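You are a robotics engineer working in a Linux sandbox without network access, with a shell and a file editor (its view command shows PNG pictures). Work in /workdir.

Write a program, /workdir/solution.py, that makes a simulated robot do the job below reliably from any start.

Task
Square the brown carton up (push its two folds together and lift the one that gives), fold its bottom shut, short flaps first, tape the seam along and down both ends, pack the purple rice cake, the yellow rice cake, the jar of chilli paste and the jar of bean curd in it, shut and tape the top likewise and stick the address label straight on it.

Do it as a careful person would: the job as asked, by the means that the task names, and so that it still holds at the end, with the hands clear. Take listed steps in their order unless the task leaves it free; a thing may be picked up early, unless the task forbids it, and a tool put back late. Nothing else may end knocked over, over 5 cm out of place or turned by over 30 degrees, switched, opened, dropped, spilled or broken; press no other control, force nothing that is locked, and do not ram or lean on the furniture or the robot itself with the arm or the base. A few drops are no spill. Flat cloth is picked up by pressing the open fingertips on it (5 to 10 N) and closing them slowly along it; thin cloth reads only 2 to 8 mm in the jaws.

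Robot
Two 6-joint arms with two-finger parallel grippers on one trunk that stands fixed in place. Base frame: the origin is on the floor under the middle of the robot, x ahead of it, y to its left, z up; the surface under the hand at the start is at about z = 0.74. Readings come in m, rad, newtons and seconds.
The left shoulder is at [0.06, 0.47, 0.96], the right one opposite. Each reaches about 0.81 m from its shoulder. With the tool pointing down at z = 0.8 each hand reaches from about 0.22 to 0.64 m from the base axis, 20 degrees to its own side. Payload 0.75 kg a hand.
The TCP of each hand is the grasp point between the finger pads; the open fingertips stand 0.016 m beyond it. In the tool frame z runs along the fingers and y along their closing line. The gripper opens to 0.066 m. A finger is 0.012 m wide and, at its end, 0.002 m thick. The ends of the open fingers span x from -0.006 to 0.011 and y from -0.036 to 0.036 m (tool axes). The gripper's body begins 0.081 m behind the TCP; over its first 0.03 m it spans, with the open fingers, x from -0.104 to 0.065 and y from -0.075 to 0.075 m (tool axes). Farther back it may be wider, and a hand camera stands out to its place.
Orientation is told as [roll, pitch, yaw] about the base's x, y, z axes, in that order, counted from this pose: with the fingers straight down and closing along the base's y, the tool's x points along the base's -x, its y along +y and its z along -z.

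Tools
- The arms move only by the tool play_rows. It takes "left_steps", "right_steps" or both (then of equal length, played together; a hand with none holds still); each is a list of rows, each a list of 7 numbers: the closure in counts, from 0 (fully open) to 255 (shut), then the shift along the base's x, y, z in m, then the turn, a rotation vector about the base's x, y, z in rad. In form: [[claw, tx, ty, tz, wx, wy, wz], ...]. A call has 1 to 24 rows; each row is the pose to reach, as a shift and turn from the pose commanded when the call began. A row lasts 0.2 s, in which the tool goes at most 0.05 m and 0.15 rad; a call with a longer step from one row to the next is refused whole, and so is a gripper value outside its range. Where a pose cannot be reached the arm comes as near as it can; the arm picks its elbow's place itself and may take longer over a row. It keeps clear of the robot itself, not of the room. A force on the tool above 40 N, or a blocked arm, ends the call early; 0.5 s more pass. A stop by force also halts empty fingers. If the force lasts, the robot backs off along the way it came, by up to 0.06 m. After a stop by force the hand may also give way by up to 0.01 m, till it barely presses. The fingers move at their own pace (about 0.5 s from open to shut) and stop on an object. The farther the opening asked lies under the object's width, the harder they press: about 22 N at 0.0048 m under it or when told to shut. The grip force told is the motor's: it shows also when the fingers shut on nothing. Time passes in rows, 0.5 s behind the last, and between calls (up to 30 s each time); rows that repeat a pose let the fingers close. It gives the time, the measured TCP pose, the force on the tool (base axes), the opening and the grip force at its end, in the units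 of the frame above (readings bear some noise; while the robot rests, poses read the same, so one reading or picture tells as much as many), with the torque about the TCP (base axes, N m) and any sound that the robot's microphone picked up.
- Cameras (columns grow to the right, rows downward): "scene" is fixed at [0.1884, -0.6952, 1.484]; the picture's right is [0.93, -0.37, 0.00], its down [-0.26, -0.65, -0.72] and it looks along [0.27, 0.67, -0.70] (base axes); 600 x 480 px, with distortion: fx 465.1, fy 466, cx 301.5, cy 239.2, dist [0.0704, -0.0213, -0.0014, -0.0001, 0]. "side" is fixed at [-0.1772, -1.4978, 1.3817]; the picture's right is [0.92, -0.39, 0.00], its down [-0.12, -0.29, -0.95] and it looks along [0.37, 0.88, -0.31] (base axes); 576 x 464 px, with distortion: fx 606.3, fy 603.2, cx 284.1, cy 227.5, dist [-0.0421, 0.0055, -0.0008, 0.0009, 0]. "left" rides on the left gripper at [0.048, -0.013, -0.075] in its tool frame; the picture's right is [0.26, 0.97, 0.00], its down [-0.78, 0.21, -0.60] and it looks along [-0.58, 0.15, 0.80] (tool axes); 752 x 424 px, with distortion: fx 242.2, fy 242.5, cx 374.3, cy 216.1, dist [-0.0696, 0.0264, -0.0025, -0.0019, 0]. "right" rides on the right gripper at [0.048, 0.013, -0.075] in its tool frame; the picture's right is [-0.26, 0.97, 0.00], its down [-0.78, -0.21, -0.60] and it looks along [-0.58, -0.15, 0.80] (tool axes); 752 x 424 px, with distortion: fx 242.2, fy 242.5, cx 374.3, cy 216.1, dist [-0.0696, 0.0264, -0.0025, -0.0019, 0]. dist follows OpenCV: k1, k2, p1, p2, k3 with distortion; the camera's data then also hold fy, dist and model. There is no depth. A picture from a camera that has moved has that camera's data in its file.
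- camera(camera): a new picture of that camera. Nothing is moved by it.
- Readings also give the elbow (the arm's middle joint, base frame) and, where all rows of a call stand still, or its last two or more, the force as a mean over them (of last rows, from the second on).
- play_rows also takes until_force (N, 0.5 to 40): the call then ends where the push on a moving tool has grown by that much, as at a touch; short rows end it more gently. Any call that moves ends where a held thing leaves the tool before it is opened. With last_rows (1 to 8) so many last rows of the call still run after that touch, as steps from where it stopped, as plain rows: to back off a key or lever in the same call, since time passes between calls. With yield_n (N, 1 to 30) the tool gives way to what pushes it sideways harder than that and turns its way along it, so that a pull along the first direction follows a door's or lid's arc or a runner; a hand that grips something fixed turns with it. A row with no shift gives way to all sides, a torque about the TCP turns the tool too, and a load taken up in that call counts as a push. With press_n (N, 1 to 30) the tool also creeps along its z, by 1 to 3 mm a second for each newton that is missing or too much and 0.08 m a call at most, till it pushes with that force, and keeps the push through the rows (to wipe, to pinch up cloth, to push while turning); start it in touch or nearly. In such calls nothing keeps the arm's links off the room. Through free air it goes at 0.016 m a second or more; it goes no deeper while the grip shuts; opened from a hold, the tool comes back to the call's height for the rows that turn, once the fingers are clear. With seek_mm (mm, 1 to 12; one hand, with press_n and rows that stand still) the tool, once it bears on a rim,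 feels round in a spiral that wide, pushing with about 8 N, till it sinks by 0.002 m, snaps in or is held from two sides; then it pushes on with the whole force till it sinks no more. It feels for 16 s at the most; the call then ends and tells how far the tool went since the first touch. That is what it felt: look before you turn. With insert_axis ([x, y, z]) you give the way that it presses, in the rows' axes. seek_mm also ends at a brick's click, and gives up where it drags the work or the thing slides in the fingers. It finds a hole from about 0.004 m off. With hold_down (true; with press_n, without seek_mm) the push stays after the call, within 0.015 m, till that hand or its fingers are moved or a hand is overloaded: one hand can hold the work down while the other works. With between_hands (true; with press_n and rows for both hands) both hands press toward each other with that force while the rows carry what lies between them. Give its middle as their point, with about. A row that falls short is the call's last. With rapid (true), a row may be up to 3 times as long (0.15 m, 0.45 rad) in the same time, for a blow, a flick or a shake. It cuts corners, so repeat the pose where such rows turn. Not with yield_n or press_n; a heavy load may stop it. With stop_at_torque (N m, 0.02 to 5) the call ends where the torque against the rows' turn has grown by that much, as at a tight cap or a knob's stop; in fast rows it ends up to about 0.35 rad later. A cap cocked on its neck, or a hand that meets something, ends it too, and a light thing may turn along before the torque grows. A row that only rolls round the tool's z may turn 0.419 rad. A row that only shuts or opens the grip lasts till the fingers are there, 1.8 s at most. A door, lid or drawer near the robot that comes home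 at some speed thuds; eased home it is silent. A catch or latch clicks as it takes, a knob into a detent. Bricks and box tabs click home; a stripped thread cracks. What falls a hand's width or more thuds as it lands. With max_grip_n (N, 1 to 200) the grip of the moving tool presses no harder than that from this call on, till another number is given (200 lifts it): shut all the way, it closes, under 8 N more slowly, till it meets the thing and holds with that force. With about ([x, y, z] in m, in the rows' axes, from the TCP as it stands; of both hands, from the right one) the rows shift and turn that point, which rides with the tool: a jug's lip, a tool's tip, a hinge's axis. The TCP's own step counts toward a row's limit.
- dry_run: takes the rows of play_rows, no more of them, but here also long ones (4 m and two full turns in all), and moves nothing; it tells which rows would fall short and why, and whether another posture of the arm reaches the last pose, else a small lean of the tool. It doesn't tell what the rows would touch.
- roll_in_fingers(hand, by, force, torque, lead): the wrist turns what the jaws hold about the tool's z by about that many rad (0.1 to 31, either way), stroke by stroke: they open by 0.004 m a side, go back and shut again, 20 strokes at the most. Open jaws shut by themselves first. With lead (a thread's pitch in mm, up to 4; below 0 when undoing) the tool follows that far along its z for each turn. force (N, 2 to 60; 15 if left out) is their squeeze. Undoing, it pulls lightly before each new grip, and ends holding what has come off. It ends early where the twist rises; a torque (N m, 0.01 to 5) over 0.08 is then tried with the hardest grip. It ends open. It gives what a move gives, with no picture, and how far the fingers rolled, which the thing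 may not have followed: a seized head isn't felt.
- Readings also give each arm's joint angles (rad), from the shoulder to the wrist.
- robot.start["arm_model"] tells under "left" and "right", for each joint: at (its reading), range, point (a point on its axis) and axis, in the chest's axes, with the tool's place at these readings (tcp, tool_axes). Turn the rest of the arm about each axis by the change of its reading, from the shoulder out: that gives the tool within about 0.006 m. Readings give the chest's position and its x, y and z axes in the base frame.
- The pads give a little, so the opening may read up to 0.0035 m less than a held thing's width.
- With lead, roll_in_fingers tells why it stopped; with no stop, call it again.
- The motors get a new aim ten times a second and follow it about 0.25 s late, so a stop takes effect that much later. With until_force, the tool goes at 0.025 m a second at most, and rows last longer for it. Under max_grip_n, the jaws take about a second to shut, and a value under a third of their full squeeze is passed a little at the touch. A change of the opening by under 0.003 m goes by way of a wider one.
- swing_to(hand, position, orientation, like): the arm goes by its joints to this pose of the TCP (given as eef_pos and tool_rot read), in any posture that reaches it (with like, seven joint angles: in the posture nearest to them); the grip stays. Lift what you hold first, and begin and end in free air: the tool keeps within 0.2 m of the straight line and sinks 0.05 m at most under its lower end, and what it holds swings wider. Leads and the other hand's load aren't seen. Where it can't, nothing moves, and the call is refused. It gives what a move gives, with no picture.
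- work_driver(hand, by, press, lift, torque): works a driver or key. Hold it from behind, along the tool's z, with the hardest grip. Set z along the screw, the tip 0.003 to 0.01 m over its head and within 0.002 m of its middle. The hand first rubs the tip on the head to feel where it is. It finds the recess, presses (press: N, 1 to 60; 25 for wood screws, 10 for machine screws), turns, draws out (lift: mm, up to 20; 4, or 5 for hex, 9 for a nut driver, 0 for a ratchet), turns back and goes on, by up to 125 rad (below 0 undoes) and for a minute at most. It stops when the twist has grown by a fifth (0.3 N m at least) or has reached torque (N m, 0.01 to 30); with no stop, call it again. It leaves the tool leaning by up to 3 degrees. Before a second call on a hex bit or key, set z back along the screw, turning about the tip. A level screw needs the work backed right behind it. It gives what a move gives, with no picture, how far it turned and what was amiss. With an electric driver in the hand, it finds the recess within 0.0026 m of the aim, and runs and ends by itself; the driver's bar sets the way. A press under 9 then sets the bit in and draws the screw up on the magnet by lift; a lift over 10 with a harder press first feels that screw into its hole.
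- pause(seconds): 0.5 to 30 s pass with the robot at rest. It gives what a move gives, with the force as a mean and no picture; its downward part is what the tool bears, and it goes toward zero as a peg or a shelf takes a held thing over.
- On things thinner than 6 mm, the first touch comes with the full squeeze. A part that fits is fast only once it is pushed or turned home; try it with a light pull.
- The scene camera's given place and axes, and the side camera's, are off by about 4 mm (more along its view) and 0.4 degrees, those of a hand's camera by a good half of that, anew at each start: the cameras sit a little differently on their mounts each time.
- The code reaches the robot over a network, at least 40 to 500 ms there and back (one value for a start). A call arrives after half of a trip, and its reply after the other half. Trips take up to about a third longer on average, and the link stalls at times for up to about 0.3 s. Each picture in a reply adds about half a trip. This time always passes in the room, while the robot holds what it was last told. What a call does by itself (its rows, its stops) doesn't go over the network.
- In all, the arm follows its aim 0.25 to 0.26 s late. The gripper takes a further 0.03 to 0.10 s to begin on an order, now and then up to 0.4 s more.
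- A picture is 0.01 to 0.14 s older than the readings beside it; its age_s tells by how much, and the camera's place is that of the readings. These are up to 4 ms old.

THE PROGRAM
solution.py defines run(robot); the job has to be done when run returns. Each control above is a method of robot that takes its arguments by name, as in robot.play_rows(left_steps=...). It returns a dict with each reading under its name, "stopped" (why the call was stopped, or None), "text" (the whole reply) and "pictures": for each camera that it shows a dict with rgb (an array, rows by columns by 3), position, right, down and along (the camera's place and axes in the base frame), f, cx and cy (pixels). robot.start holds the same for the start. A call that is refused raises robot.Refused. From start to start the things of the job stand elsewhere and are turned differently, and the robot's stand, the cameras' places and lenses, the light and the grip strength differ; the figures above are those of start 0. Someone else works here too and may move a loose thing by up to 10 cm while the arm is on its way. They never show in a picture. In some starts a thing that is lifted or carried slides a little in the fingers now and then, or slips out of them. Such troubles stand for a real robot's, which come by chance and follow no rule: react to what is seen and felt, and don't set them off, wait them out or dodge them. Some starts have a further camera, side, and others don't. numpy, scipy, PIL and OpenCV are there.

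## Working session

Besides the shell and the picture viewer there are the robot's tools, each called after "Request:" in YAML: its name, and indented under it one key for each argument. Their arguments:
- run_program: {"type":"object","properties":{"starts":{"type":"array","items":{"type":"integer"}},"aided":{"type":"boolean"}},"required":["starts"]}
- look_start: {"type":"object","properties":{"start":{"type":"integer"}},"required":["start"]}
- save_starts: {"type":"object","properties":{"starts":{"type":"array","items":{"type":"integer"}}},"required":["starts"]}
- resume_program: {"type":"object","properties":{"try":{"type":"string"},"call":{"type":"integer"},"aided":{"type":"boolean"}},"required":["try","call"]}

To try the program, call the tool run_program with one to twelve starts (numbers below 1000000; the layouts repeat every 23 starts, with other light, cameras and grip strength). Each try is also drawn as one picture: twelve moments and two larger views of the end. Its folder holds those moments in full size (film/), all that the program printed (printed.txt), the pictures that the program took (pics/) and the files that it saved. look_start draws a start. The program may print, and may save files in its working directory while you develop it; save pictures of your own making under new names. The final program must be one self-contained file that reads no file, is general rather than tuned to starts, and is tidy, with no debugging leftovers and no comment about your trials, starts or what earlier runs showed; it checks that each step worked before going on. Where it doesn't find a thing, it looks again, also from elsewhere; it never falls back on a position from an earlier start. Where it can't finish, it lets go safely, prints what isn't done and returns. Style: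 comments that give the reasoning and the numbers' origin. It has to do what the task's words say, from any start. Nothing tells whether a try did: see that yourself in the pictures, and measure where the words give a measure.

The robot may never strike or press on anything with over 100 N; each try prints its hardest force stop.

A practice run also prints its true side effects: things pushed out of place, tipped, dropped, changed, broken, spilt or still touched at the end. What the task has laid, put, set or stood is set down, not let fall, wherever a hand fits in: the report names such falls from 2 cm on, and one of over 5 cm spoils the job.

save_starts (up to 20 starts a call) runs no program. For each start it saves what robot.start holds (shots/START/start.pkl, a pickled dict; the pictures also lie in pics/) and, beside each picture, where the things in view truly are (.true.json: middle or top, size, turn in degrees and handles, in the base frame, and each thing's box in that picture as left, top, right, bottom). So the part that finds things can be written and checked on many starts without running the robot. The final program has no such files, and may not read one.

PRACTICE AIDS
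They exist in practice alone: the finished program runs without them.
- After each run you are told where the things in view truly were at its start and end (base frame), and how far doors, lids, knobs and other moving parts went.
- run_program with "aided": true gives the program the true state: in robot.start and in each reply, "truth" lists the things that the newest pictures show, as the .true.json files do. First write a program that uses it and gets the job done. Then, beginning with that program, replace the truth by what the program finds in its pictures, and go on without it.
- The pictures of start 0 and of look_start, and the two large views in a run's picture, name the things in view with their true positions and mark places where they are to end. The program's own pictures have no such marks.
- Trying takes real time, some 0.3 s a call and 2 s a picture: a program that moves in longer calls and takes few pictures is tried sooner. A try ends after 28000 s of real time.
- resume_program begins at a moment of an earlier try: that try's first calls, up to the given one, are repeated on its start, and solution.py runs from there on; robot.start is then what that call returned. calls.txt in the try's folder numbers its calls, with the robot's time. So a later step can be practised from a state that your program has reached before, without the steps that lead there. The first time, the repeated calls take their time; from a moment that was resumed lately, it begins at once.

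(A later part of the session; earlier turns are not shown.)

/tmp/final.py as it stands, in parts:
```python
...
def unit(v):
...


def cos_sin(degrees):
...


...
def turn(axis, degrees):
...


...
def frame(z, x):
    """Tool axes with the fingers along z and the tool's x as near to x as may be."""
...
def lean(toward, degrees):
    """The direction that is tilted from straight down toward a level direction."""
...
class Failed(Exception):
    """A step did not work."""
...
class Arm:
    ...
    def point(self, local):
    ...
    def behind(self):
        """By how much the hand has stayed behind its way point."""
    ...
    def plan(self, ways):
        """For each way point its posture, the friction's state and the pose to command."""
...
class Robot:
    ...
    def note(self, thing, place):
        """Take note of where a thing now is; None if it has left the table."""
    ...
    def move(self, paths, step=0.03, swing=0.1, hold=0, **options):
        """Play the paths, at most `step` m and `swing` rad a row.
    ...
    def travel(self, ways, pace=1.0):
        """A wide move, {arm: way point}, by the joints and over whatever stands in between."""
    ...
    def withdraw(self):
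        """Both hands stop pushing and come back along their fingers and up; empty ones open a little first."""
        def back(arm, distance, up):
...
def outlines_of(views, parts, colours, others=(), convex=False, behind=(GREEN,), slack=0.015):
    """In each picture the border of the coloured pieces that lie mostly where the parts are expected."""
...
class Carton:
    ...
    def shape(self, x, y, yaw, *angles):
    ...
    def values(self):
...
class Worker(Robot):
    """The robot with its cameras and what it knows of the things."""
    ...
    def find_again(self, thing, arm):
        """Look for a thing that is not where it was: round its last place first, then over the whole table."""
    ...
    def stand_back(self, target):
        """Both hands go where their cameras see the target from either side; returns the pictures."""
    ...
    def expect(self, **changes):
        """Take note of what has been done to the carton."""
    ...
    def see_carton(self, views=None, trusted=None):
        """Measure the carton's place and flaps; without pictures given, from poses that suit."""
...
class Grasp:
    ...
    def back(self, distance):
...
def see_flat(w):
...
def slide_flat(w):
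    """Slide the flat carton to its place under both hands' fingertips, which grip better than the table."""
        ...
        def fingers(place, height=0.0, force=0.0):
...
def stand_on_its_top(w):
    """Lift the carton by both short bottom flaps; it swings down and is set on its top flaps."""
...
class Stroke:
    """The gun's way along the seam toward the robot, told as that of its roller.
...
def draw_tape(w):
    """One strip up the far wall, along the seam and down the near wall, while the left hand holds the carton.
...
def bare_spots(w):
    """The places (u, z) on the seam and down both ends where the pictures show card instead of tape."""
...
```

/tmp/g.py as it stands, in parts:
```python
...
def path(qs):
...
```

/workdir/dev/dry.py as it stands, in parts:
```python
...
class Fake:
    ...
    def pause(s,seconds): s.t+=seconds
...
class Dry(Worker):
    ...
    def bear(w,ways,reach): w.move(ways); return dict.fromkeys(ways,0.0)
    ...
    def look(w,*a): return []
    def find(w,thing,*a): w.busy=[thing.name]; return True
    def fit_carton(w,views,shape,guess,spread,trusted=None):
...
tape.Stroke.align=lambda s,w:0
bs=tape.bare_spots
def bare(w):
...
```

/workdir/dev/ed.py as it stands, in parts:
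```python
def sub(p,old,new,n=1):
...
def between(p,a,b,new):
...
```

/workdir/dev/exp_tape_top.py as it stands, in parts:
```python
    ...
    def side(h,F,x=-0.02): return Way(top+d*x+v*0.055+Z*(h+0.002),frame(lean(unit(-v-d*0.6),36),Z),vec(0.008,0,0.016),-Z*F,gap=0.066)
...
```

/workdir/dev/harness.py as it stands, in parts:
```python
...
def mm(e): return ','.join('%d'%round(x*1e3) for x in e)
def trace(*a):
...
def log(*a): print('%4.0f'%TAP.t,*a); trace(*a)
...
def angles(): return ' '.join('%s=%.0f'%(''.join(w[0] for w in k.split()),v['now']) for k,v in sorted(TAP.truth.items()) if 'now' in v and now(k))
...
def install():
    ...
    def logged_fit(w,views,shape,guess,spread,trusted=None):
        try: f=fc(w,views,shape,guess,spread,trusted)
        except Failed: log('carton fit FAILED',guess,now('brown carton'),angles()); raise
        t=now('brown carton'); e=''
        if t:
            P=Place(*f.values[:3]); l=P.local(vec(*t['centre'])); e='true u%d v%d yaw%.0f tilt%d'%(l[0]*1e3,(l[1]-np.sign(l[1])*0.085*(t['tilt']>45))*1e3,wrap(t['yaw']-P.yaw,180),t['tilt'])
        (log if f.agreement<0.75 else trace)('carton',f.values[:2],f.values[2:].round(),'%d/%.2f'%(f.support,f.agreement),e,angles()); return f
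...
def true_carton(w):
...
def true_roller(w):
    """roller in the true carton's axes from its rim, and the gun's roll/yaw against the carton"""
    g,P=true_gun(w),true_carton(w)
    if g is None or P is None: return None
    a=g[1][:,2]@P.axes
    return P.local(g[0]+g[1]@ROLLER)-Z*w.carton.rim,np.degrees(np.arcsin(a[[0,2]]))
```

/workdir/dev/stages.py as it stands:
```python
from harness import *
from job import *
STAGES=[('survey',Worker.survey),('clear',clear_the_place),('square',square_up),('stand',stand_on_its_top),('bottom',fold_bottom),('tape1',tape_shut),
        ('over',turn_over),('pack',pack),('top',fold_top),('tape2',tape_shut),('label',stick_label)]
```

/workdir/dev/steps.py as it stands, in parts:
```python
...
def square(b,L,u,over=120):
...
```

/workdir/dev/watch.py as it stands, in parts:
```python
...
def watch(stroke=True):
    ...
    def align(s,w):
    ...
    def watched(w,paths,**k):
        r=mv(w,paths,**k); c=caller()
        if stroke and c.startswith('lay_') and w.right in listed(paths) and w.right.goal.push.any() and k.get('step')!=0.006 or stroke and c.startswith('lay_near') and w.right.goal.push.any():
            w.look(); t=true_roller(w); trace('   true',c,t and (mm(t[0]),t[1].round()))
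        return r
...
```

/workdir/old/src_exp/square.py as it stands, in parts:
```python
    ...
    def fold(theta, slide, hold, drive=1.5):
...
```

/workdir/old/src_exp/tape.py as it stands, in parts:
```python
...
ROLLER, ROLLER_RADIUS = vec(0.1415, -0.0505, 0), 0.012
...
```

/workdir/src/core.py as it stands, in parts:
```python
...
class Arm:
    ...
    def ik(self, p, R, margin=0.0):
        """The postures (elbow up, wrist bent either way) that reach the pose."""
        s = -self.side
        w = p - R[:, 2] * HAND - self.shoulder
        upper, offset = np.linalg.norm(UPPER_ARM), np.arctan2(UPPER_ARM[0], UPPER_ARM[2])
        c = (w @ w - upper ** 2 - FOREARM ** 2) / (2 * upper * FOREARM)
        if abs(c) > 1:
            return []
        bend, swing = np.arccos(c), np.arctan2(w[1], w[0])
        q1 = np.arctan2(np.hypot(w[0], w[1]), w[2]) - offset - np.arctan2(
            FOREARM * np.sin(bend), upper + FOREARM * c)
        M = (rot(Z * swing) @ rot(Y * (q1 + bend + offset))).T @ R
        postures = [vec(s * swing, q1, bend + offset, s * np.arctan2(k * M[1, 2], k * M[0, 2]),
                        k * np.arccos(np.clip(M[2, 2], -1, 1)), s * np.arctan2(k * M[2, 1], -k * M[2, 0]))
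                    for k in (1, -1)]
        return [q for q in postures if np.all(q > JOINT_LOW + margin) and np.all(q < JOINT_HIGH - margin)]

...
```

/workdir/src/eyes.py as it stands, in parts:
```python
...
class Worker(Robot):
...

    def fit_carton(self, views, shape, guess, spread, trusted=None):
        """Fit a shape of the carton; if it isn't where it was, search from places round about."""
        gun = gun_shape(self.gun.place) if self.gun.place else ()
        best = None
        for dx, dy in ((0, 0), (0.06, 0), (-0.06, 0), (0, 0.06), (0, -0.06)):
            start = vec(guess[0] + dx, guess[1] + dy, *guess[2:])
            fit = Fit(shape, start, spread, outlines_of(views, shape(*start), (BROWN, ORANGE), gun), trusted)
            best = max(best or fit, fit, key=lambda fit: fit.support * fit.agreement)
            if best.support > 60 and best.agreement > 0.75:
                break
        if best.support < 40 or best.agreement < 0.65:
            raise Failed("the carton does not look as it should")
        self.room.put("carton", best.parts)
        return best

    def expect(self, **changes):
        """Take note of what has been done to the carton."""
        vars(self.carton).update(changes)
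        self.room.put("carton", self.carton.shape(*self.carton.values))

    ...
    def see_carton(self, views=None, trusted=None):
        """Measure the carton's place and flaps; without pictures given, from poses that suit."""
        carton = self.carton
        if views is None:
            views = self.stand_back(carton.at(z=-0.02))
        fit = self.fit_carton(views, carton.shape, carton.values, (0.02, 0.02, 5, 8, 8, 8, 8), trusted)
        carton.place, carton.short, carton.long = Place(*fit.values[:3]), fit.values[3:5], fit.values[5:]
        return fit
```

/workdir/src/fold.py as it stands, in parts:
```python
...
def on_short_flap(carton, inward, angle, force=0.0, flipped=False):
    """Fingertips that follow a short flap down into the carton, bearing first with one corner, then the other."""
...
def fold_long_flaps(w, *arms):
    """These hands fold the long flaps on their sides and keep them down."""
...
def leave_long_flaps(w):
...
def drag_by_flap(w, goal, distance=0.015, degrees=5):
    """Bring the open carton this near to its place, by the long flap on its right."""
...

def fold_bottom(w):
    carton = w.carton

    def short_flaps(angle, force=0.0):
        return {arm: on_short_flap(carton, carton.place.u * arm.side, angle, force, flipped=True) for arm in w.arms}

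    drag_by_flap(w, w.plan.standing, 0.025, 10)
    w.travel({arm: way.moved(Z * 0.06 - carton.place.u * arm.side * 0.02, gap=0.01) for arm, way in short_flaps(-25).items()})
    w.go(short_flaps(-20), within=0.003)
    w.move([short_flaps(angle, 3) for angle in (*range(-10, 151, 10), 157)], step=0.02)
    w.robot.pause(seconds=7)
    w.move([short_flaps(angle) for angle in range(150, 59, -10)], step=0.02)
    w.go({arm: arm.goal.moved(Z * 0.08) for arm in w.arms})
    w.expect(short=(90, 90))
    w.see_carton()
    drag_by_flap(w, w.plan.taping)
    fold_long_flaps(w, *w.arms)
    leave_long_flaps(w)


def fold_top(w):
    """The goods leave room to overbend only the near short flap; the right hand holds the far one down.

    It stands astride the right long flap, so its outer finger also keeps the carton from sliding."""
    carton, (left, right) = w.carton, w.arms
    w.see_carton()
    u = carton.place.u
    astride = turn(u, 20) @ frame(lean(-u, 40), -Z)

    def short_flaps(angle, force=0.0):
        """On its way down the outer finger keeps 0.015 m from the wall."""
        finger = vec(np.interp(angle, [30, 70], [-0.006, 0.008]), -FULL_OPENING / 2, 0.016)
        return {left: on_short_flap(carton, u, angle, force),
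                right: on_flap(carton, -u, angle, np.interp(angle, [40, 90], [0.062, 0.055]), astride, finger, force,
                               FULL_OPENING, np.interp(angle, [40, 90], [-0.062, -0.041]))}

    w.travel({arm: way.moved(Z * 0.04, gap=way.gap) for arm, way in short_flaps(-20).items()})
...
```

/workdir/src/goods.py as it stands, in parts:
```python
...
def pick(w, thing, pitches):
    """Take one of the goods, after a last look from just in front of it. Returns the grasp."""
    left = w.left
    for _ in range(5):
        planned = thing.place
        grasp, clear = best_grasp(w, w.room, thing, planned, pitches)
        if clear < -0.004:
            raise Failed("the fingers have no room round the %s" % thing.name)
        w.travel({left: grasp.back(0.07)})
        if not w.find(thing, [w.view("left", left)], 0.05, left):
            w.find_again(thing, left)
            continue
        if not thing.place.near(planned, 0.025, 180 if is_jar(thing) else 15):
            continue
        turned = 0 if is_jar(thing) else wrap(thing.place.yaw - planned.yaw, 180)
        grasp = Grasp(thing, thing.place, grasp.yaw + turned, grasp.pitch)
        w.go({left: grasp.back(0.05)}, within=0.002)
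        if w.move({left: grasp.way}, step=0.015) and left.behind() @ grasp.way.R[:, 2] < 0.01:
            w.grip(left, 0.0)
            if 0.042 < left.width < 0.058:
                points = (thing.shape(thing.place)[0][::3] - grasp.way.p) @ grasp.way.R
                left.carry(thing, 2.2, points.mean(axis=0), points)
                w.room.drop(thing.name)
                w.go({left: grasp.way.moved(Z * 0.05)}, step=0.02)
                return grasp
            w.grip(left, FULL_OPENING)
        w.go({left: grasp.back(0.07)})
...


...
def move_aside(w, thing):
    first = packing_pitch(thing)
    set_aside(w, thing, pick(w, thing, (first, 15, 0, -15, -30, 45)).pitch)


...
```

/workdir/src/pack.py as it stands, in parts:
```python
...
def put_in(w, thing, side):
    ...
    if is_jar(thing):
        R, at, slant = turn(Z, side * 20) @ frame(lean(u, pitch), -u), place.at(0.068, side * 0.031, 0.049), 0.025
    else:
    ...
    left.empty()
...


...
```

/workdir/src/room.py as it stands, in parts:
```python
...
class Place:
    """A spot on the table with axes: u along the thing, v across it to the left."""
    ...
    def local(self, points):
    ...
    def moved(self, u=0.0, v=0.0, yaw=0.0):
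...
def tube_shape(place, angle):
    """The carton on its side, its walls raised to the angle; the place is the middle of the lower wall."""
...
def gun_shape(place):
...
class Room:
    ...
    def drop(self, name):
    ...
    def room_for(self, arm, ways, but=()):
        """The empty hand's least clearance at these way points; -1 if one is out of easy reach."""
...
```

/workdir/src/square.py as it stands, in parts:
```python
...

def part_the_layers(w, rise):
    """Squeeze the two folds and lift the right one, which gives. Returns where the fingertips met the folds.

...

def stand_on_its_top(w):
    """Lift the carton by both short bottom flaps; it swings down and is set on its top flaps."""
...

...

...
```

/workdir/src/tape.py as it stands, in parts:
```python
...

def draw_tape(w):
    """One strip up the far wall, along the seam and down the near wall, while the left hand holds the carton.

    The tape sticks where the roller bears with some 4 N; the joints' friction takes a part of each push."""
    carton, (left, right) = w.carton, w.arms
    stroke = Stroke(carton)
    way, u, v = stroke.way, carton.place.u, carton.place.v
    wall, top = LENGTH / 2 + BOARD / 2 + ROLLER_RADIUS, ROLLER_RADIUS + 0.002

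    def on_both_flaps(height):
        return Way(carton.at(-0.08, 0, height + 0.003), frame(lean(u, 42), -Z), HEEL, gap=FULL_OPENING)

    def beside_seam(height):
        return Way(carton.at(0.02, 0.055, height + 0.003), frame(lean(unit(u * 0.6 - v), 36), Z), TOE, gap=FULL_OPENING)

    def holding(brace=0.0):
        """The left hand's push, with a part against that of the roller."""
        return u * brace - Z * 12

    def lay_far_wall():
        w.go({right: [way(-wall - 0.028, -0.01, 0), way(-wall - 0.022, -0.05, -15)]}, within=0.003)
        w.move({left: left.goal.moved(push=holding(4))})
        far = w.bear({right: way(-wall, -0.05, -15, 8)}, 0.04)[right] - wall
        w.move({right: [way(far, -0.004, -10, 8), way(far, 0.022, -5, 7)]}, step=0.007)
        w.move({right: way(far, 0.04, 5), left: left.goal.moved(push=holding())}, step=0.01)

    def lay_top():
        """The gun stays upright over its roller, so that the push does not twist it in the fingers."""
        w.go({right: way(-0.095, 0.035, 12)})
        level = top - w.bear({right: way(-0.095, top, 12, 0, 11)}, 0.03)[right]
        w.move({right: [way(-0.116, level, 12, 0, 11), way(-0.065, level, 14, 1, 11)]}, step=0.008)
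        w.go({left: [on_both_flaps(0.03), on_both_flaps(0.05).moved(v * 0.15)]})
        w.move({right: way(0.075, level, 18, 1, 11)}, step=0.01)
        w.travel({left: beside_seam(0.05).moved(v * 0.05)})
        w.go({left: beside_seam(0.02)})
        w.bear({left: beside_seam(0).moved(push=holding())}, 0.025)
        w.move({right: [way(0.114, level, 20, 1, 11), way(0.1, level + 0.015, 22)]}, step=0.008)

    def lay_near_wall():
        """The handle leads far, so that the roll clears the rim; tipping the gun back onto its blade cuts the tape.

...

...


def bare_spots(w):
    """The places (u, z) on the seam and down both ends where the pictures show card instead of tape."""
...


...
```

```bash
cd /workdir; grep -n "carton \[\|done" runs/073_start2/trace.txt | cut -c1-170 | sed -n '4,14p'; sed -n 214,222p runs/073_start2/trace.txt | cut -c1-150; cat dev/show.py | head -30; ls runs/073_start2/pics | tr '\n' ' ' | cut -c1-1500
```

```text
39:  66 find flat carton [  0.44  -0.16 -90.37] err 4,4,2 435/0.99
41:  70 find flat carton [  0.44  -0.17 -90.34] err 5,1,2 472/0.95
83: 126 find flat carton [  0.46  -0.26 -82.77] err 1,9,1 298/0.79
90: 143 find flat carton [  0.45  -0.18 -88.45] err 4,5,2 439/0.99
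92: 147 find flat carton [  0.45  -0.18 -88.4 ] err 6,2,2 472/0.94
123: 202 carton [ 0.444 -0.175] [-87.  94.] 231/0.76 true u7 v0 yaw-1 tilt0 bbf=0 btf=0 bw=88 lbf=0 ltf=0 lw=92 rbf=0 rtf=-0 rw=92
124: 202 done square
138: 233 carton [ 0.419 -0.095] [-90.  -6. -14.  -2.  -4.] 312/0.83 true u3 v-1 yaw-1 tilt90 bbf=2 bw=89 fbf=1 lbf=-1 ltf=0 lw=91 rbf=1 rtf=-0 rw=91
139: 233 done stand
150: 250 carton [ 0.409 -0.102] [-91. -13. -13.  -2.  -6.] 250/0.83 true u0 v-6 yaw-1 tilt90 bbf=2 bw=90 fbf=-0 lbf=-1 ltf=0 lw=90 rbf=1 rtf=-0 rw=90
157: 282 carton [ 0.408 -0.098] [-91.  90.  90.  -8.  -2.] 328/0.78 true u1 v0 yaw-0 tilt90 bbf=1 bw=90 fbf=-0 lbf=90 ltf=0 lw=90 rbf=96 rtf=-0 rw=90
 416 #235 take_gun:47 r p418.0,-516.1,770.1 e0,3,1 F-2,1,1 w59
 420 #236 take_gun:48 r p418.1,-518.8,768.9 e0,0,0 F-3,0,2 w22
 423 #237 take_gun:56 r p457.1,-526.2,870.2 e1,3,1 F-1,0,-6 w22
 424 #238 take_gun:57 r p458.0,-526.3,872.2 e2,3,3 F0,1,-7 w22
 433 #240 take_gun:58 r p558.2,-315.3,1141.5 e1,0,2 F-5,0,-6 w22
 436 #241 draw_tape:172 l p323.8,-28.1,1019.6 e2,2,0 F0,0,2 w66
 437 #242 draw_tape:173 l p324.3,-28.1,1000.2 e2,2,0 F1,-1,1 w66
 438 #243 draw_tape:174 l p324.2,-25.5,965.0 e2,4,-5 F0,1,6 w66
 440 #244 draw_tape:175 l p321.4,-29.9,946.3 e-1,0,6 F-4,3,22 w66
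#!/usr/bin/env python3
"""show.py RUN_START pattern [n0 n1] [-c classes]: montage of a run's pictures"""
import sys,glob,os; sys.path[:0]=['/workdir/dev']
from vis import *
import argparse
ap=argparse.ArgumentParser(); ap.add_argument('run'); ap.add_argument('n',nargs='*'); ap.add_argument('-c',type=int,default=3); ap.add_argument('-s',type=float,default=0.65); ap.add_argument('-k',action='store_true'); a=ap.parse_args()
d=glob.glob('/workdir/runs/%s'%a.run.replace('_','_start'))[0]; fs=sorted(glob.glob(d+'/pics/*.png'),key=lambda f:int(os.path.basename(f).split('_')[0]))
if not a.n: print(' '.join(os.path.basename(f)[:-4].replace('_left','l').replace('_right','r').replace('_scene','s') for f in fs)); sys.exit()
sel=[]
for n in a.n:
    if ':' in n: sel+=fs[slice(*[int(x) if x else None for x in n.replace('m','-').split(':')])]
    else: sel+=[f for f in fs if int(os.path.basename(f).split('_')[0])==int(n)]
ims=[]
for f in sel:
    name=f.split('_')[-1]; first=[g for g in fs if g.endswith(name)][0]; v=run_view(f,colour_cast(cam.load(first)['rgb']))
    for k in (False,True)[:1+a.k]:
        im=np.ascontiguousarray(draw(v,classes=k)); cv2.putText(im,os.path.basename(f)[:-4],(4,18),0,0.6,(255,0,255),2); ims.append(im)
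sheet(ims,a.c,a.s)
000_left.json 000_left.png 000_right.json 000_right.png 000_scene.json 000_scene.png 000_side.json 000_side.png 002_left.json 002_left.png 003_right.json 003_right.png 006_left.json 006_left.png 007_right.json 007_right.png 008_scene.json 008_scene.png 011_left.json 011_left.png 024_left.json 024_left.png 043_scene.json 043_scene.png 044_left.json 044_left.png 045_right.json 045_right.png 047_scene.json 047_scene.png 048_left.json 048_left.png 049_right.json 049_right.png 089_scene.json 089_scene.png 090_left.json 090_left.png 091_right.json 091_right.png 098_scene.json 098_scene.png 099_left.json 099_left.png 100_right.json 100_right.png 109_scene.json 109_scene.png 110_left.json 110_left.png 111_right.json 111_right.png 113_scene.json 113_scene.png 114_left.json 114_left.png 115_right.json 115_right.png 152_scene.json 152_scene.png 153_left.json 153_left.png 154_right.json 154_right.png 170_scene.json 170_scene.png 171_left.json 171_left.png 172_right.json 172_right.png 184_scene.json 184_scene.png 185_left.json 185_left.png 186_right.json 186_right.png 196_scene.json 196_scene.png 197_left.json 197_left.png 198_right.json 198_right.png 207_scene.json 207_scene.png 208_left.json 208_left.png 209_right.json 209_right.png 221_scene.json 221_scene.png 222_left.json 222_left.png 223_right.json 223_right.png 226_right.json 226_right.png 231_right.json 231_right.png 235_right.json 235_right.png 243_scene.json 243_scene.png 244_left.json 244_left.png 245_right.json 245_right.png 2
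```

```bash
cd /workdir; sed -n 158,212p runs/073_start2/trace.txt | grep -v "take_gun\|pinch" | cut -c1-175 | grep -n "carton\|done\|fold_long\|leave\|find" | head -24
```

```text
8: 300 carton [ 0.384 -0.082] [-32.  90.  90.  -1.   2.] 313/0.85 true u-5 v-5 yaw-1 tilt90 bbf=2 bw=92 fbf=-1 ftf=-0 lbf=90 ltf=0 lw=88 rbf=95 rw=88
9: 307 #181 fold_long_flaps:43 l p418.7,37.0,1022.2 e0,0,-2 F0,0,2 w60 | r p289.7,-165.7,1022.6 e-1,-1,-1 F3,1,1 w60
10: 308 #182 fold_long_flaps:44 l p414.6,29.1,1000.2 e1,1,-1 F2,-1,1 w60 | r p294.9,-156.4,998.0 e-1,0,-3 F1,-1,2 w60
11: 309 #183 fold_long_flaps:44 r p294.4,-157.2,999.9 e-1,-1,-1 F0,0,-1 w60
12: 311 #184 fold_long_flaps:46 l p393.8,-4.1,1002.6 e2,1,0 F-1,7,-1 w60 | r p317.7,-122.7,1001.0 e0,-1,-2 F-4,-6,0 w60
13: 312 #185 fold_long_flaps:46 l p388.8,-14.8,996.3 e5,3,-1 F-2,9,0 w60 | r p326.3,-110.1,996.7 e0,-1,0 F-5,-8,3 w60
14: 313 #186 fold_long_flaps:46 l p380.6,-27.6,986.9 e4,2,0 F0,6,2 w60 | r p334.3,-97.3,989.0 e1,0,2 F-3,-5,4 w60
15: 315 #187 fold_long_flaps:46 l p364.8,-46.8,936.1 e-1,-1,-3 F1,-1,6 w60 | r p346.6,-79.0,947.8 e3,2,9 F0,0,15 w60
16: 325 #189 leave_long_flaps:53 l p418.1,36.7,1015.5 e0,1,-4 F1,0,-1 w60 | r p290.9,-161.4,1019.2 e-1,1,0 F0,2,1 w60
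17: 325 done bottom
19: 330 carton [ 0.391 -0.073] [-32.  90.  90.  52.  54.] 399/0.98 true u-2 v-6 yaw-1 tilt90 bbf=53 bw=92 fbf=53 ftf=2 lbf=90 ltf=0 lw=88 rbf=95 rw=88
20: 341 find tape gun [  0.47  -0.53 -14.36] err -12,-8,-1 102/0.86
21: 360 find tape gun [  0.47  -0.52 -12.35] err -7,2,1 94/0.75
22: 364 find tape gun [  0.47  -0.52 -12.64] err -8,3,0 132/0.90
33: 393 carton [ 0.39  -0.072] [-32.  90.  90.  54.  54.] 464/0.98 true u0 v-5 yaw-1 tilt90 bbf=53 bw=92 fbf=53 ftf=2 lbf=90 ltf=0 lw=88 rbf=95 rw=88
34: 403 find tape gun [  0.47  -0.52 -14.84] err -7,4,1 64/0.70
35: 406 find tape gun [  0.47  -0.52 -15.01] err -7,2,1 96/0.80
36: 410 find tape gun [  0.47  -0.51 -14.56] err -8,4,1 136/0.91
```

```bash
cd /workdir; cat dev/ed.py; cp -r src old/src_073; cat > /tmp/e1.py <<'EOF'
import sys; sys.path.insert(0,'/workdir/dev')
from ed import *
# ---- core: smaller margin for the shoulder pitch
sub('core',"""        return [q for q in postures if np.all(q > JOINT_LOW + margin) and np.all(q < JOINT_HIGH - margin)]""",
"""        # A change of the pose moves the shoulder's pitch about a third as much as the other joints.
        margin = margin * vec(1, 0.35, 1, 1, 1, 1)
        return [q for q in postures if np.all(q > JOINT_LOW + margin) and np.all(q < JOINT_HIGH - margin)]""")
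# ---- goods
sub('goods',"""        if clear < -0.004:
            raise Failed("the fingers have no room round the %s" % thing.name)
""","""        if clear < -0.004:
            w.find_again(thing, left)
            continue
""")
sub('goods',"(first, 15, 0, -15, -30, 45)","(first, 15, 0, -15, -30, 40, 50)")
sub('pack',"R, at, slant = turn(Z, side * 20) @ frame(lean(u, pitch), -u), place","R, at, slant = turn(u, side * 7) @ turn(Z, side * 20) @ frame(lean(u, pitch), -u), place")
# ---- fold_bottom
between('fold',"def fold_bottom(w):","def fold_top(w):",'''def fold_bottom(w):
    carton, aside = w.carton, dict.fromkeys(w.arms, 0.0)

    def short_flaps(angle, force=0.0):
        return {arm: way.moved(carton.place.v * aside[arm], gap=way.gap) for arm in w.arms
                for way in [on_short_flap(carton, carton.place.u * arm.side, angle, force, flipped=True)]}

    def bend(*angles):
        """Returns the hands that have stayed too high."""
        w.move([short_flaps(angle, 3) for angle in angles], step=0.02)
        return [arm for arm in w.arms if arm.behind()[2] < -0.009]

    drag_by_flap(w, w.plan.standing, 0.025, 10)
    w.travel({arm: way.moved(Z * 0.06 - carton.place.u * arm.side * 0.02, gap=0.01) for arm, way in short_flaps(-25).items()})
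    w.go(short_flaps(-20), within=0.003)
    bend(*range(-10, 81, 10))
    # A hand's rail has 0.008 m to spare between the long flaps. If it lands on one, the torque tells on which.
    for _ in range(4):
        caught = bend(90, 100, 110, 120) or bend(130, 140) or bend(150, 157)
        if not caught:
            break
        sides = {arm: np.sign(arm.torque @ carton.place.u) for arm in caught}
        bend(115, 100, 80)
        aside.update({arm: aside[arm] - 0.008 * side for arm, side in sides.items()})
        bend(80)
    w.robot.pause(seconds=7)
    w.move([short_flaps(angle) for angle in range(150, 59, -10)], step=0.02)
    w.go({arm: arm.goal.moved(Z * 0.08) for arm in w.arms})
    w.expect(short=(90, 90))
    w.see_carton()
    drag_by_flap(w, w.plan.taping)
    fold_long_flaps(w, *w.arms)
    leave_long_flaps(w)


''')
EOF
python3 /tmp/e1.py; for r in 0 2 3 7 9 11 12 16; do grep "fold_bottom:9[0-9]" runs/073_start$r/trace.txt | sed -n 3,5p | cut -c1-130 | grep -v "e.*xx" | sed -n 2,3p; done; grep -n "157" old/src_073/fold.py | cut -c1-60
```

```text
def sub(p,old,new,n=1):
    p='/workdir/src/%s.py'%p if '/' not in p else p
    s=open(p).read(); assert old in s,(p,old); open(p,'w').write(s.replace(old,new) if n==0 else s.replace(old,new,n))
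def between(p,a,b,new):
    p='/workdir/src/%s.py'%p if '/' not in p else p
    s=open(p).read(); i=s.index(a); j=s.index(b,i) if b else len(s); open(p,'w').write(s[:i]+new+s[j:])
 165 #95 fold_bottom:94 l p406.9,-7.9,1043.1 e0,2,-2 F-2,3,-1 w9 | r p398.1,-148.8,1042.7 e0,0,-2 F-1,-1,-1 w10
 274 #165 fold_bottom:94 l p410.4,-32.6,1043.8 e0,0,-1 F-4,4,-1 w10 | r p405.8,-171.7,1042.3 e-1,0,-2 F0,1,-2 w10
 188 #103 fold_bottom:94 l p405.9,-7.8,1043.4 e-2,0,-1 F-4,4,-2 w9 | r p403.9,-146.5,1043.3 e0,1,-1 F0,0,-2 w10
 230 #132 fold_bottom:93 l p401.9,-10.2,961.1 e1,-1,-3 F3,-3,0 w10 | r p399.2,-148.1,963.4 e0,0,-1 F3,2,0 w10
 231 #133 fold_bottom:94 l p400.8,-9.0,1044.3 e0,0,0 F-4,4,-2 w10 | r p398.1,-147.3,1042.6 e-1,1,-2 F0,0,-2 w10
 221 #110 fold_bottom:94 l p402.7,-10.6,1037.3 e0,1,-7 F-2,3,-1 w9 | r p407.5,-152.3,1043.4 e2,-2,-1 F0,-1,-1 w9
 173 #93 fold_bottom:94 l p404.1,-13.3,1040.3 e-1,0,-4 F-2,2,-1 w10 | r p407.0,-152.3,1043.4 e1,0,-1 F0,1,-1 w9
 242 #131 fold_bottom:90 l p391.5,57.8,985.9 e-2,1,-1 F1,0,1 w10 | r p398.1,-230.1,986.0 e0,-1,-1 F0,1,1 w10
 183 #113 fold_bottom:90 l p404.9,62.0,987.5 e0,0,0 F3,-3,0 w9
 187 #114 fold_bottom:91 l p402.7,12.2,876.5 e-2,0,-1 F5,-8,1 w9 | r p403.9,-172.2,876.0 e-2,3,-2 F2,4,2 w10
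 149 #88 fold_bottom:93 l p404.0,-6.6,961.7 e1,1,-3 F4,-3,0 w9 | r p401.3,-147.0,963.3 e2,-1,-1 F4,2,0 w9
 150 #89 fold_bottom:94 l p403.2,-5.7,1038.0 e1,2,-7 F-2,1,-1 w9 | r p402.2,-147.5,1044.3 e2,-1,0 F1,1,-2 w9
91:    w.move([short_flaps(angle, 3) for angle in (*range(-1
```

```bash
cd /workdir; grep -h "fold_bottom:91" runs/073_start*/trace.txt | cut -c1-130 | awk 'NR%1==0' | head -24
```

```text
 154 #92 fold_bottom:91 l p408.0,14.3,872.7 e0,0,-5 F3,-8,2 w9 | r p396.7,-172.7,876.2 e0,0,-2 F3,5,1 w10
 162 #90 fold_bottom:91 l p403.8,11.6,873.1 e-1,1,-5 F4,-7,2 w10 | r p434.4,-172.4,924.6 e28,5,47 F4,3,32 w9
 247 #132 fold_bottom:91 l p394.0,10.1,873.0 e0,2,-5 F4,-7,1 w10 | r p424.3,-170.9,923.9 e27,9,46 F4,6,33 w10
 187 #114 fold_bottom:91 l p402.7,12.2,876.5 e-2,0,-1 F5,-8,1 w9 | r p403.9,-172.2,876.0 e-2,3,-2 F2,4,2 w10
 138 #86 fold_bottom:91 l p402.1,16.2,874.2 e-1,-1,-4 F4,-7,1 w9 | r p399.8,-169.2,879.5 e0,1,2 F2,4,1 w9
 262 #162 fold_bottom:91 l p413.1,-10.7,882.3 e2,-2,4 F0,-3,2 w10 | r p404.3,-195.1,876.6 e-2,1,-1 F3,5,0 w10
 176 #100 fold_bottom:91 l p407.2,15.2,872.0 e-2,-1,-6 F3,-9,1 w9 | r p402.3,-171.7,877.7 e-1,0,0 F2,4,1 w10
 219 #130 fold_bottom:91 l p399.3,14.9,873.7 e-2,0,-4 F4,-8,1 w10 | r p398.0,-172.8,876.9 e0,0,-1 F2,5,1 w10
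 209 #107 fold_bottom:91 l p400.3,13.2,873.7 e-2,1,-4 F4,-8,2 w9 | r p404.8,-175.4,877.7 e-1,0,0 F3,6,1 w9
```

```bash
cd /workdir; cat > /tmp/e2.py <<'EOF'
import sys; sys.path.insert(0,'/workdir/dev')
from ed import *
sub('fold',"""        w.move([short_flaps(angle, 3) for angle in angles], step=0.02)
        return [arm for arm in w.arms if arm.behind()[2] < -0.009]""","""        w.go([short_flaps(angle, 3) for angle in angles], step=0.02)
        return [arm for arm in w.arms if arm.behind()[2] < -0.011]""")
sub('fold',"""        bend(80)
    w.robot.pause""","""        bend(80)
    else:
        raise Failed("a hand does not get in between the long flaps")
    w.robot.pause""")
between('square',"def part_the_layers(w, rise):","def stand_on_its_top(w):",'''def at_the_foot(w, heel, angle, force=0.0):
    """The left fingertips as a stop for the left wall's foot; the hand leans away as the wall rises."""
    u, tilt = w.tube[0].u, np.interp(angle, [30, 80], [1, 50])
    return Way(heel + u * 0.012 * (1 - cos_sin(tilt)[0]), frame(lean(u, tilt), -u), HEEL, u * force, 0.03)


def part_the_layers(w, rise):
    """Squeeze the two folds and lift the right one, which gives.

    The layers part only if a fingertip's corner bears on the crease itself, `rise` above the table."""
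    left, right = w.arms
    for _ in range(3):
        flat = w.flat.place
        u = flat.u
        axes = {left: frame(lean(u, 1), -u), right: frame(lean(-u, 15), u)}

        def beside(height):
            return {arm: Way(flat.at(-arm.side * (FLAT[0] / 2 + 0.012), 0, height), axes[arm], TOE, gap=0.03) for arm in w.arms}

        w.travel(beside(0.1))
        if w.find(w.flat, w.look(*w.arms), 0.2) and w.flat.place.near(flat, 0.015, 4):
            break
        slide_flat(w)
    flat = w.flat.place
    w.go(beside(0.01), within=0.003)
    w.bear({arm: way.moved(push=-Z * 9) for arm, way in beside(0).items()}, 0.025)
    near, far = left.point(TOE) + u * 0.013, right.point(TOE) - u * 0.013 + Z * rise
    w.move({left: Way(near, axes[left], TOE, -Z * 4), right: Way(far, axes[right], TOE)}, step=0.005)
    w.go({right: right.goal}, within=0.0012)

    def squeeze(force, lift):
        return {left: Way(near, axes[left], TOE, u * force - Z * 4),
                right: Way(far + Z * lift - u * lift ** 2 / 0.45, axes[right], TOE, -u * force)}

    # The hands follow their push until the folds stop them.
    for _ in range(5):
        w.move(squeeze(7, 0), step=0.004, hold=1)
        closed = (left.point(TOE) - near) @ u, (right.point(TOE) - far) @ u
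        near, far = near + u * closed[0], far + u * closed[1]
        span = np.linalg.norm(right.point(TOE) - left.point(TOE))
        if closed[0] - closed[1] < 0.004 and span < FLAT[0] + 0.01 or span < FLAT[0] - 0.03:
            break
    for force, lift in ((9, 0.02), (14, 0.035), (19, 0.045), (14, 0.06)):
        w.move(squeeze(force, lift), step=0.01)
    # With the fold 0.06 m up, a carton that has opened is 0.008 m shorter than one that only tilts.
    if not 0.005 < span - np.linalg.norm(right.point(TOE) - left.point(TOE)) < 0.02:
        w.move([squeeze(7, 0.02), squeeze(0, 0)], step=0.01)
        raise Failed("the carton's layers did not part")
    w.tube = Place(*(far - u * (WIDTH + LENGTH / 2))[:2], flat.yaw), 22


def fold_at(place, angle):
    """The upper right fold of the carton on its side."""
    c, s = cos_sin(angle)
    return place.at(LENGTH / 2 + WIDTH * c, 0, WIDTH * s + BOARD)


def behind_the_fold(place, angle, force=0.0):
    """The right fingertips on the outside of the right wall, just under the fold."""
    u = place.u
    return Way(fold_at(place, angle) - Z * 0.009 - u * np.interp(angle, [55, 80], [0.002, 0]), frame(lean(-u, 15), u), TOE,
               (Z * cos_sin(angle)[0] * 0.5 - u) * force, 0.03)


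def take_hold(w):
    """Put the hands to a carton that stands part of the way open."""
    (place, angle), (left, right) = w.tube, w.arms

    def beside(out, up):
        return {left: at_the_foot(w, place.at(-LENGTH / 2 - 0.01 - out, 0, up), angle),
                right: behind_the_fold(place, angle).moved(place.u * out + Z * up)}

    w.travel(beside(0.02, 0.07))
    w.go(beside(0.015, 0.01), within=0.003)
    w.bear({left: beside(0.015, 0)[left].moved(push=-Z * 9)}, 0.025)
    w.move({left: left.goal.moved(place.u * 0.015, push=-Z * 3), right: behind_the_fold(place, angle, 2)}, step=0.005)


def raise_the_walls(w):
    """Swing the right fold up about the crease below it, while the left fingers keep the carton from leaving.

    They also push the carton along, so that the left hand has room to lean back."""
    (start, first), (left, right) = w.tube, w.arms
    u = start.u
    heel = left.point(HEEL) + Z * 0.0025 - at_the_foot(w, np.zeros(3), first).at
    slide = max((w.plan.squared.centre - start.centre) @ u, 0.01)
    for count, angle in enumerate(np.linspace(min(first + 6, 84), 84, 8)):
        slid = slide * min(count / 3, 1)
        w.tube = start.moved(u=slid), angle
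        if not w.move({left: at_the_foot(w, heel + u * slid, angle, 4), right: behind_the_fold(*w.tube, np.interp(angle, [28, 45], [6, 3]))}, step=0.01):
            raise Failed("the carton jammed as it was raised")
    w.tube = w.tube[0].moved(u=-right.behind() @ u), 84


def overbend(w):
    """Push the walls on to where their creases stop, at 135 degrees: held there, they spring back to square.

    The right hand turns about one finger, which stays behind the wall, and presses the other on the top,
    so that the table's friction holds the carton when the left hand has to leave."""
    (place, angle), (left, right) = w.tube, w.arms
    u, v = place.u, place.v
    outer, inner = vec(-0.004, -FULL_OPENING / 2, 0.016), vec(0, FULL_OPENING / 2, 0.016)
    opened = right.goal.moved(gap=FULL_OPENING)
    w.move({right: opened}, hold=2)
    corner = fold_at(place, angle) + v * FULL_OPENING / 2 - Z * 0.009
    turned = (frame(lean(unit(-u - v), 25), u), frame(lean(-u, 24), -v))
    w.move({right: [Way(corner, R, outer, -u * 3) for R in turned]}, step=0.012)

    def on_the_top(angle, down=0.0, drive=0.0):
        at = fold_at(place, angle) + v * FULL_OPENING / 2 - u * FULL_OPENING + Z * height
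        return Way(at, frame(lean(-u, 9), -v), inner, -Z * down - u * drive)

    height = 0.0
    height = -w.bear({right: on_the_top(90, 7, 2)}, 0.03)[right]
    clear = left.goal.moved(push=Z * 0)
    w.go({left: [clear.moved(Z * 0.015 - u * 0.01), clear.moved(Z * 0.08 - u * 0.05),
                 Way(clear.at + Z * 0.17 - u * 0.19, frame(lean(u, 40), -u), HEEL)]})
    w.move({right: [on_the_top(*stage) for stage in ((100, 7, 2), (110, 7, 2), (120, 6, 2), (128, 6, 1.5), (133, 6, 1))]}, step=0.01)
    w.bear({right: on_the_top(134, 8)}, 0.03)
    w.robot.pause(seconds=8)
    place = place.moved(u=-right.behind() @ u)
    w.move({right: [on_the_top(angle, 2) for angle in (125, 115, 105, 95, 89)]}, step=0.01)
    w.go({right: on_the_top(89).moved(Z * 0.035 + u * 0.01)})
    w.tube = place, 90


def see_tube(w, views=None):
    """Measure the place and the walls' angle of the carton on its side."""
    place, angle = w.tube
    w.room.put("carton", tube_shape(place, angle))
    views = views or w.stand_back(place.at(z=0.1))
    fit = w.fit_carton(views, lambda x, y, yaw, angle: tube_shape(Place(x, y, yaw), angle),
                       [(*place.values, guess) for guess in (angle, 55, 20)], (0.02, 0.02, 5, 10))
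    w.tube = Place(*fit.values[:3]), fit.values[3]
    return w.tube


def square_up(w):
    rises = itertools.cycle((0.0035, 0.002, 0.005, 0.003))
    for _ in range(6):
        if w.tube and see_tube(w)[1] > 78:
            return
        if w.tube and w.tube[1] > 10:
            take_hold(w)
        else:
            if w.tube:
                w.note(w.flat, w.tube[0].moved(u=WIDTH / 2))
                w.room.drop("carton")
                w.tube = None
            slide_flat(w)
            try:
                part_the_layers(w, next(rises))
            except Failed:
                w.withdraw()
                see_flat(w)
                continue
            w.note(w.flat, None)
        raise_the_walls(w)
        overbend(w)
    raise Failed("the carton does not stay square")


''')
between('eyes',"    def fit_carton(self","    def expect(",'''    def fit_carton(self, views, shape, guesses, spread, trusted=None):
        """Fit a shape of the carton from the first guess that serves; if none does, from places round about."""
        gun = gun_shape(self.gun.place) if self.gun.place else ()
        best = None
        for (dx, dy), guess in itertools.product(((0, 0), (0.06, 0), (-0.06, 0), (0, 0.06), (0, -0.06)), guesses):
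            start = vec(guess[0] + dx, guess[1] + dy, *guess[2:])
            fit = Fit(shape, start, spread, outlines_of(views, shape(*start), (BROWN, ORANGE), gun), trusted)
            best = max(best or fit, fit, key=lambda fit: fit.support * fit.agreement)
            if best.support > 60 and best.agreement > 0.75:
                break
        if best.support < 40 or best.agreement < 0.65:
            raise Failed("the carton does not look as it should")
        self.room.put("carton", best.parts)
        return best

''')
sub('eyes',"self.fit_carton(views, carton.shape, carton.values,","self.fit_carton(views, carton.shape, [carton.values],")
# ---- tape
between('tape',"def draw_tape(w):","def bare_spots(w):",'''def draw_tape(w):
    """One strip up the far wall, along the seam and down the near wall, while the left hand holds the carton.

    The tape sticks where the roller bears with some 4 N; the joints' friction takes a part of each push."""
    carton, (left, right) = w.carton, w.arms
    stroke = Stroke(carton)
    way, u, v = stroke.way, carton.place.u, carton.place.v
    wall, top = LENGTH / 2 + BOARD / 2 + ROLLER_RADIUS, ROLLER_RADIUS + 0.002

    def on_both_flaps(height):
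        return Way(carton.at(-0.08, 0, height + 0.003), frame(lean(carton.place.u, 42), -Z), HEEL, gap=FULL_OPENING)

    def behind_the_gun(aside, height):
        return Way(carton.at(0.02, aside, height + 0.003), frame(lean(unit(u * 0.6 - v), 38), Z), TOE, gap=FULL_OPENING)

    def holding(brace=0.0):
        """The left hand's push, with a part against that of the roller."""
        return u * brace - Z * 12

    def lay_far_wall():
        """The gun leans far back, so that its plate clears the rim even where it gives in the fingers."""
        w.go({right: [way(-wall - 0.028, -0.01, -10), way(-wall - 0.022, -0.048, -24)]}, within=0.003)
        w.move({left: left.goal.moved(push=holding(4))})
        far = w.bear({right: way(-wall, -0.048, -24, 7)}, 0.045)[right] - wall
        w.move({right: [way(far, -0.004, -22, 7), way(far, 0.018, -20, 6)]}, step=0.007)
        w.move({right: way(far, 0.04, -10), left: left.goal.moved(push=holding())}, step=0.01)

    def lay_top():
        """The gun stays upright over its roller, so that the push does not twist it in the fingers.

        The roller goes out to both edges from within, where it cannot catch on the rim."""
        w.go({right: way(-0.085, 0.035, 12)})
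        level = top - w.bear({right: way(-0.085, top, 12, 0, 11)}, 0.03)[right]
        w.move({right: [way(-0.128, level, 12, 0, 11), way(-0.128, level + 0.015, 12), way(-0.095, level + 0.01, 12)]}, step=0.008)
        w.move({right: [way(-0.095, level, 12, 0, 11), way(-0.065, level, 14, 1, 11)]}, step=0.008)
        w.go({left: [on_both_flaps(0.03), on_both_flaps(0.05).moved(v * 0.15)]})
        w.move({right: way(0.075, level, 18, 1, 11)}, step=0.01)
        w.travel({left: behind_the_gun(0.105, 0.05)})
        w.go({left: behind_the_gun(0.055, 0.02)})
        w.bear({left: behind_the_gun(0.055, 0).moved(push=holding())}, 0.025)
        w.move({right: [way(0.124, level, 20, 1, 11), way(0.115, level + 0.018, 22)]}, step=0.008)

    def lay_near_wall():
        """The handle leads as far as the arms' plate allows, so that the roll clears the rim; tipping the
        gun back onto its blade cuts the tape. The left fingers hold in line with the push.

        Under the push the roller lies up to 0.025 m lower than it reads, so it first rolls up until it is surely past the rim."""
        steep = next((angle for angle in (64, 61, 58, 55) if w.room.room_for(right, [way(wall, -0.05, angle).moved(gap=0.022)], ["carton"]) > 0), 52)
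        w.go({right: way(0.085, top + 0.025, steep)})
        rim = -w.bear({right: way(0.085, top, steep, 0, 6)}, 0.035)[right]
        w.move({right: [way(x, rim + z, steep) for x, z in ((0.085, top + 0.012), (wall + 0.022, top + 0.006), (wall + 0.022, -0.015))]}, step=0.012)
        w.go({left: [behind_the_gun(0.055, 0.02), behind_the_gun(0, 0.02)]})
        w.bear({left: behind_the_gun(0, 0).moved(push=holding())}, 0.025)
        w.move({left: left.goal.moved(push=holding(-3))})
        near = wall - w.bear({right: way(wall, rim - 0.015, steep, -7)}, 0.045)[right]
        w.move({right: [way(near, rim + 0.02, steep, -7), way(near + 0.015, rim + 0.025, steep), way(near + 0.015, rim - 0.015, steep)]}, step=0.007)
        w.move({right: [way(near, rim + z, steep, -8) for z in (-0.015, -0.05)]}, step=0.006)
        w.move({right: way(near, rim - 0.048, 31, -7)}, step=0.01)
        w.move({right: [way(near + 0.015, rim - 0.045, 30), way(near + 0.025, 0.05, 30)]}, step=0.01)

    # The raised flaps' edges are 0.04 m apart, and a finger has to land on each.
    w.travel({left: on_both_flaps(0.09)})
    w.see_carton(w.look(left), left)
    w.go({left: on_both_flaps(0.06)}, within=0.002)
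    w.move({left: on_both_flaps(0.03).moved(push=-Z * 5)}, step=0.01)
    w.bear({left: on_both_flaps(0).moved(push=holding())}, 0.02)
    w.expect(long=(90, 90))
    w.travel({right: way(-wall - 0.03, 0.035, 8)}, pace=0.7)
    for _ in range(3):
        w.go({right: way(-wall - 0.03, 0.035, 8)}, within=0.003)
        if stroke.align(w) < 0.012:
            break
    lay_far_wall()
    lay_top()
    lay_near_wall()
    w.go({right: way(0.1, 0.1, 25).moved(-v * 0.15), left: behind_the_gun(0.055, 0.08)})


''')
sub('/workdir/dev/harness.py',"log('carton fit FAILED',guess,","log('carton fit FAILED',guess[0],")
sub('/workdir/dev/watch.py',"trace('   true',c,t and (mm(t[0]),t[1].round()))","trace('   true',c,t and (mm(t[0]),t[1].round(),t[2]),'w%.1f'%(w.right.width*1e3))")
sub('/workdir/dev/harness.py',"np.degrees(np.arcsin(a[[0,2]]))","np.degrees(np.arcsin(a[[0,2]])),round(np.degrees(np.arctan2(g[1][:,0]@P.u,-g[1][2,0])))")
sub('/workdir/dev/watch.py',"    bs=tape.bare_spots","""    ac=Worker.align_on_carton
    def aoc(w,*a,**k):
        F=eyes.Fit; keep=[]
        eyes.Fit=lambda *a,**k: keep.append(F(*a,**k)) or keep[-1]
        try: r=ac(w,*a,**k)
        finally: eyes.Fit=F
        P=true_carton(w); trace('shut fit %d/%.2f'%(keep[0].support,keep[0].agreement),P and mm(w.carton.place.local(P.centre)[:2]),angles()); return r
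    Worker.align_on_carton=aoc
    bs=tape.bare_spots""")
EOF
python3 /tmp/e2.py; cat dev/dry.py | head -70; cat dev/dryall.sh
```

```text
#!/usr/bin/env python3
"""kinematic dry run of all stages on the layouts: reach and clearance from everything but the carton"""
import sys,os,pickle,traceback,collections; sys.path[:0]=['/workdir/dev','/workdir/src']
from stages import *
import harness, square, tape, vis, t_survey
from truth import things
def layout(s):
    f='/workdir/dev/layout_%d.pkl'%s
    if os.path.exists(f): return pickle.load(open(f,'rb'))
    V=vis.start_views(s); T=things(s); views=[V[k] for k in ('scene','left','right')]; P={}; others=[]
    for th in things_of_the_job():
        t=t_survey.true_place(T,th.name)
        if t is None:
            p=th.search(views,flat_shape(Place(*P['flat carton']))+others if th.name=='leaflet' else [])
            t=None if p is None else th.fit(views,p).values if th.colours else p.values
        P[th.name]=t
        if t is not None: others+=th.shape(Place(*t))
    green=blobs(grow(np.any([v.sample(v.shows(GREEN),GRID,False) for v in views],axis=0),-2),1000)
    P['table']=ConvexHull(GRID[np.any(green,axis=0)][:,:2]).equations
    pickle.dump(P,open(f,'wb')); return P
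class Fake:
    def __init__(s,n): s.start=pickle.load(open('/workdir/shots/%d/start.pkl'%n,'rb')); s.t=0
    def play_rows(s,**k): s.t+=0.8+0.2*len(k.get('left_steps') or k.get('right_steps')); return dict(stopped=None,text='')
    def pause(s,seconds): s.t+=seconds
JOLT=float(os.environ.get('JOLT',0)); RNG=np.random.default_rng()
class Dry(Worker):
    def read(w,r): pass
    def move(w,paths,**k):
        paths=listed(paths); fr=[f.name for f in traceback.extract_stack() if f.filename.startswith('/workdir/src') and 'motion' not in f.filename and f.name[0]!='<']
        for a,ways in paths.items():
            for way in ways:
                q=a.nearest(way.p,way.R,a.q_goal)
                if q is None: continue
                for name in w.room.faces:
                    if name in('carton','flat carton') or (fr[-1],name) in (('take_gun','tape gun'),('put_gun_back','tape gun')) or fr[-1] in('pick','set_aside') and name in w.busy: continue
                    r=copy.copy(w.room); r.faces={name:w.room.faces[name]}
                    p,R,places,_=a.fk(q); fin=FINGER_BALLS+vec(0,(way.gap if way.gap is not None else a.gap)/2,0,0); balls=np.vstack([HAND_BALLS,fin,fin*vec(1,-1,1,1),a.carried])
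                    d=(r.distance(p+balls[:,:3]@R.T)-balls[:,3]).min(); key=(fr[-1],a.name[0],name.split()[-1] if 'rice' not in name else name[:6]); w.worst[key]=min(w.worst.get(key,1),d)
        ok=Robot.move(w,paths,**k)
        for a in paths:
            a.p,a.R,a.q=a.goal.p,a.goal.R,a.q_goal; a.width=max(a.gap,0.05 if a is w.left else 0.022)
        return ok
    def bear(w,ways,reach): w.move(ways); return dict.fromkeys(ways,0.0)
    def touch(w,directions,reach,**k):
        w.move({a:a.goal.moved(d*0.008) for a,d in directions.items()}); return []
    def view(w,*a): return None
    def look(w,*a): return []
    def find(w,thing,*a): w.busy=[thing.name]; return True
    def fit_carton(w,views,shape,guess,spread,trusted=None):
        guess=vec(*guess); guess[:3]+=JOLT*RNG.choice([-1,1],3)*vec(0.009,0.009,4.5)*(not np.allclose(guess[:3],getattr(w,'last',0))); w.last=guess[:3].copy()
        f=Fit(shape,guess,spread,[]); w.room.put('carton',f.parts); return f
route=Room.route
def logged(room,arm,way,*a,**k):
    r=route(room,arm,way,*a,**k)
    if room.miss>0.012: NOTES.append('route %s %s %d'%([f.name for f in traceback.extract_stack() if f.filename.startswith('/workdir/src') and 'motion' not in f.filename and f.name[0]!='<'][-1],arm.name[0],room.miss*1e3))
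    return r
Room.route=logged
ptl=square.part_the_layers
def part(w,rise):
    try: ptl(w,rise)
    except Failed as e:
        if 'did not part' not in str(e): raise RuntimeError(e)
    f=w.flat.place; w.move({w.left:w.left.goal.moved(f.at(-0.205)-w.left.goal.at)}); return None,f.at(0.205,0,0.006)
square.part_the_layers=part
tape.Stroke.align=lambda s,w:0
bs=tape.bare_spots
def bare(w):
    o=tape.outlines_of; tape.outlines_of=lambda *a,**k:[]
    try: return bs(w)
    finally: tape.outlines_of=o
#!/bin/bash
cd /workdir; (python3 dev/dry.py 0 1 2 3 4 5 6 7 8 9 10 > /tmp/d1.txt 2>&1 &  python3 dev/dry.py 11 12 13 14 15 16 17 18 19 20 21 22 > /tmp/d2.txt 2>&1; wait); cat /tmp/d1.txt /tmp/d2.txt | cut -c1-${1:-420}
```

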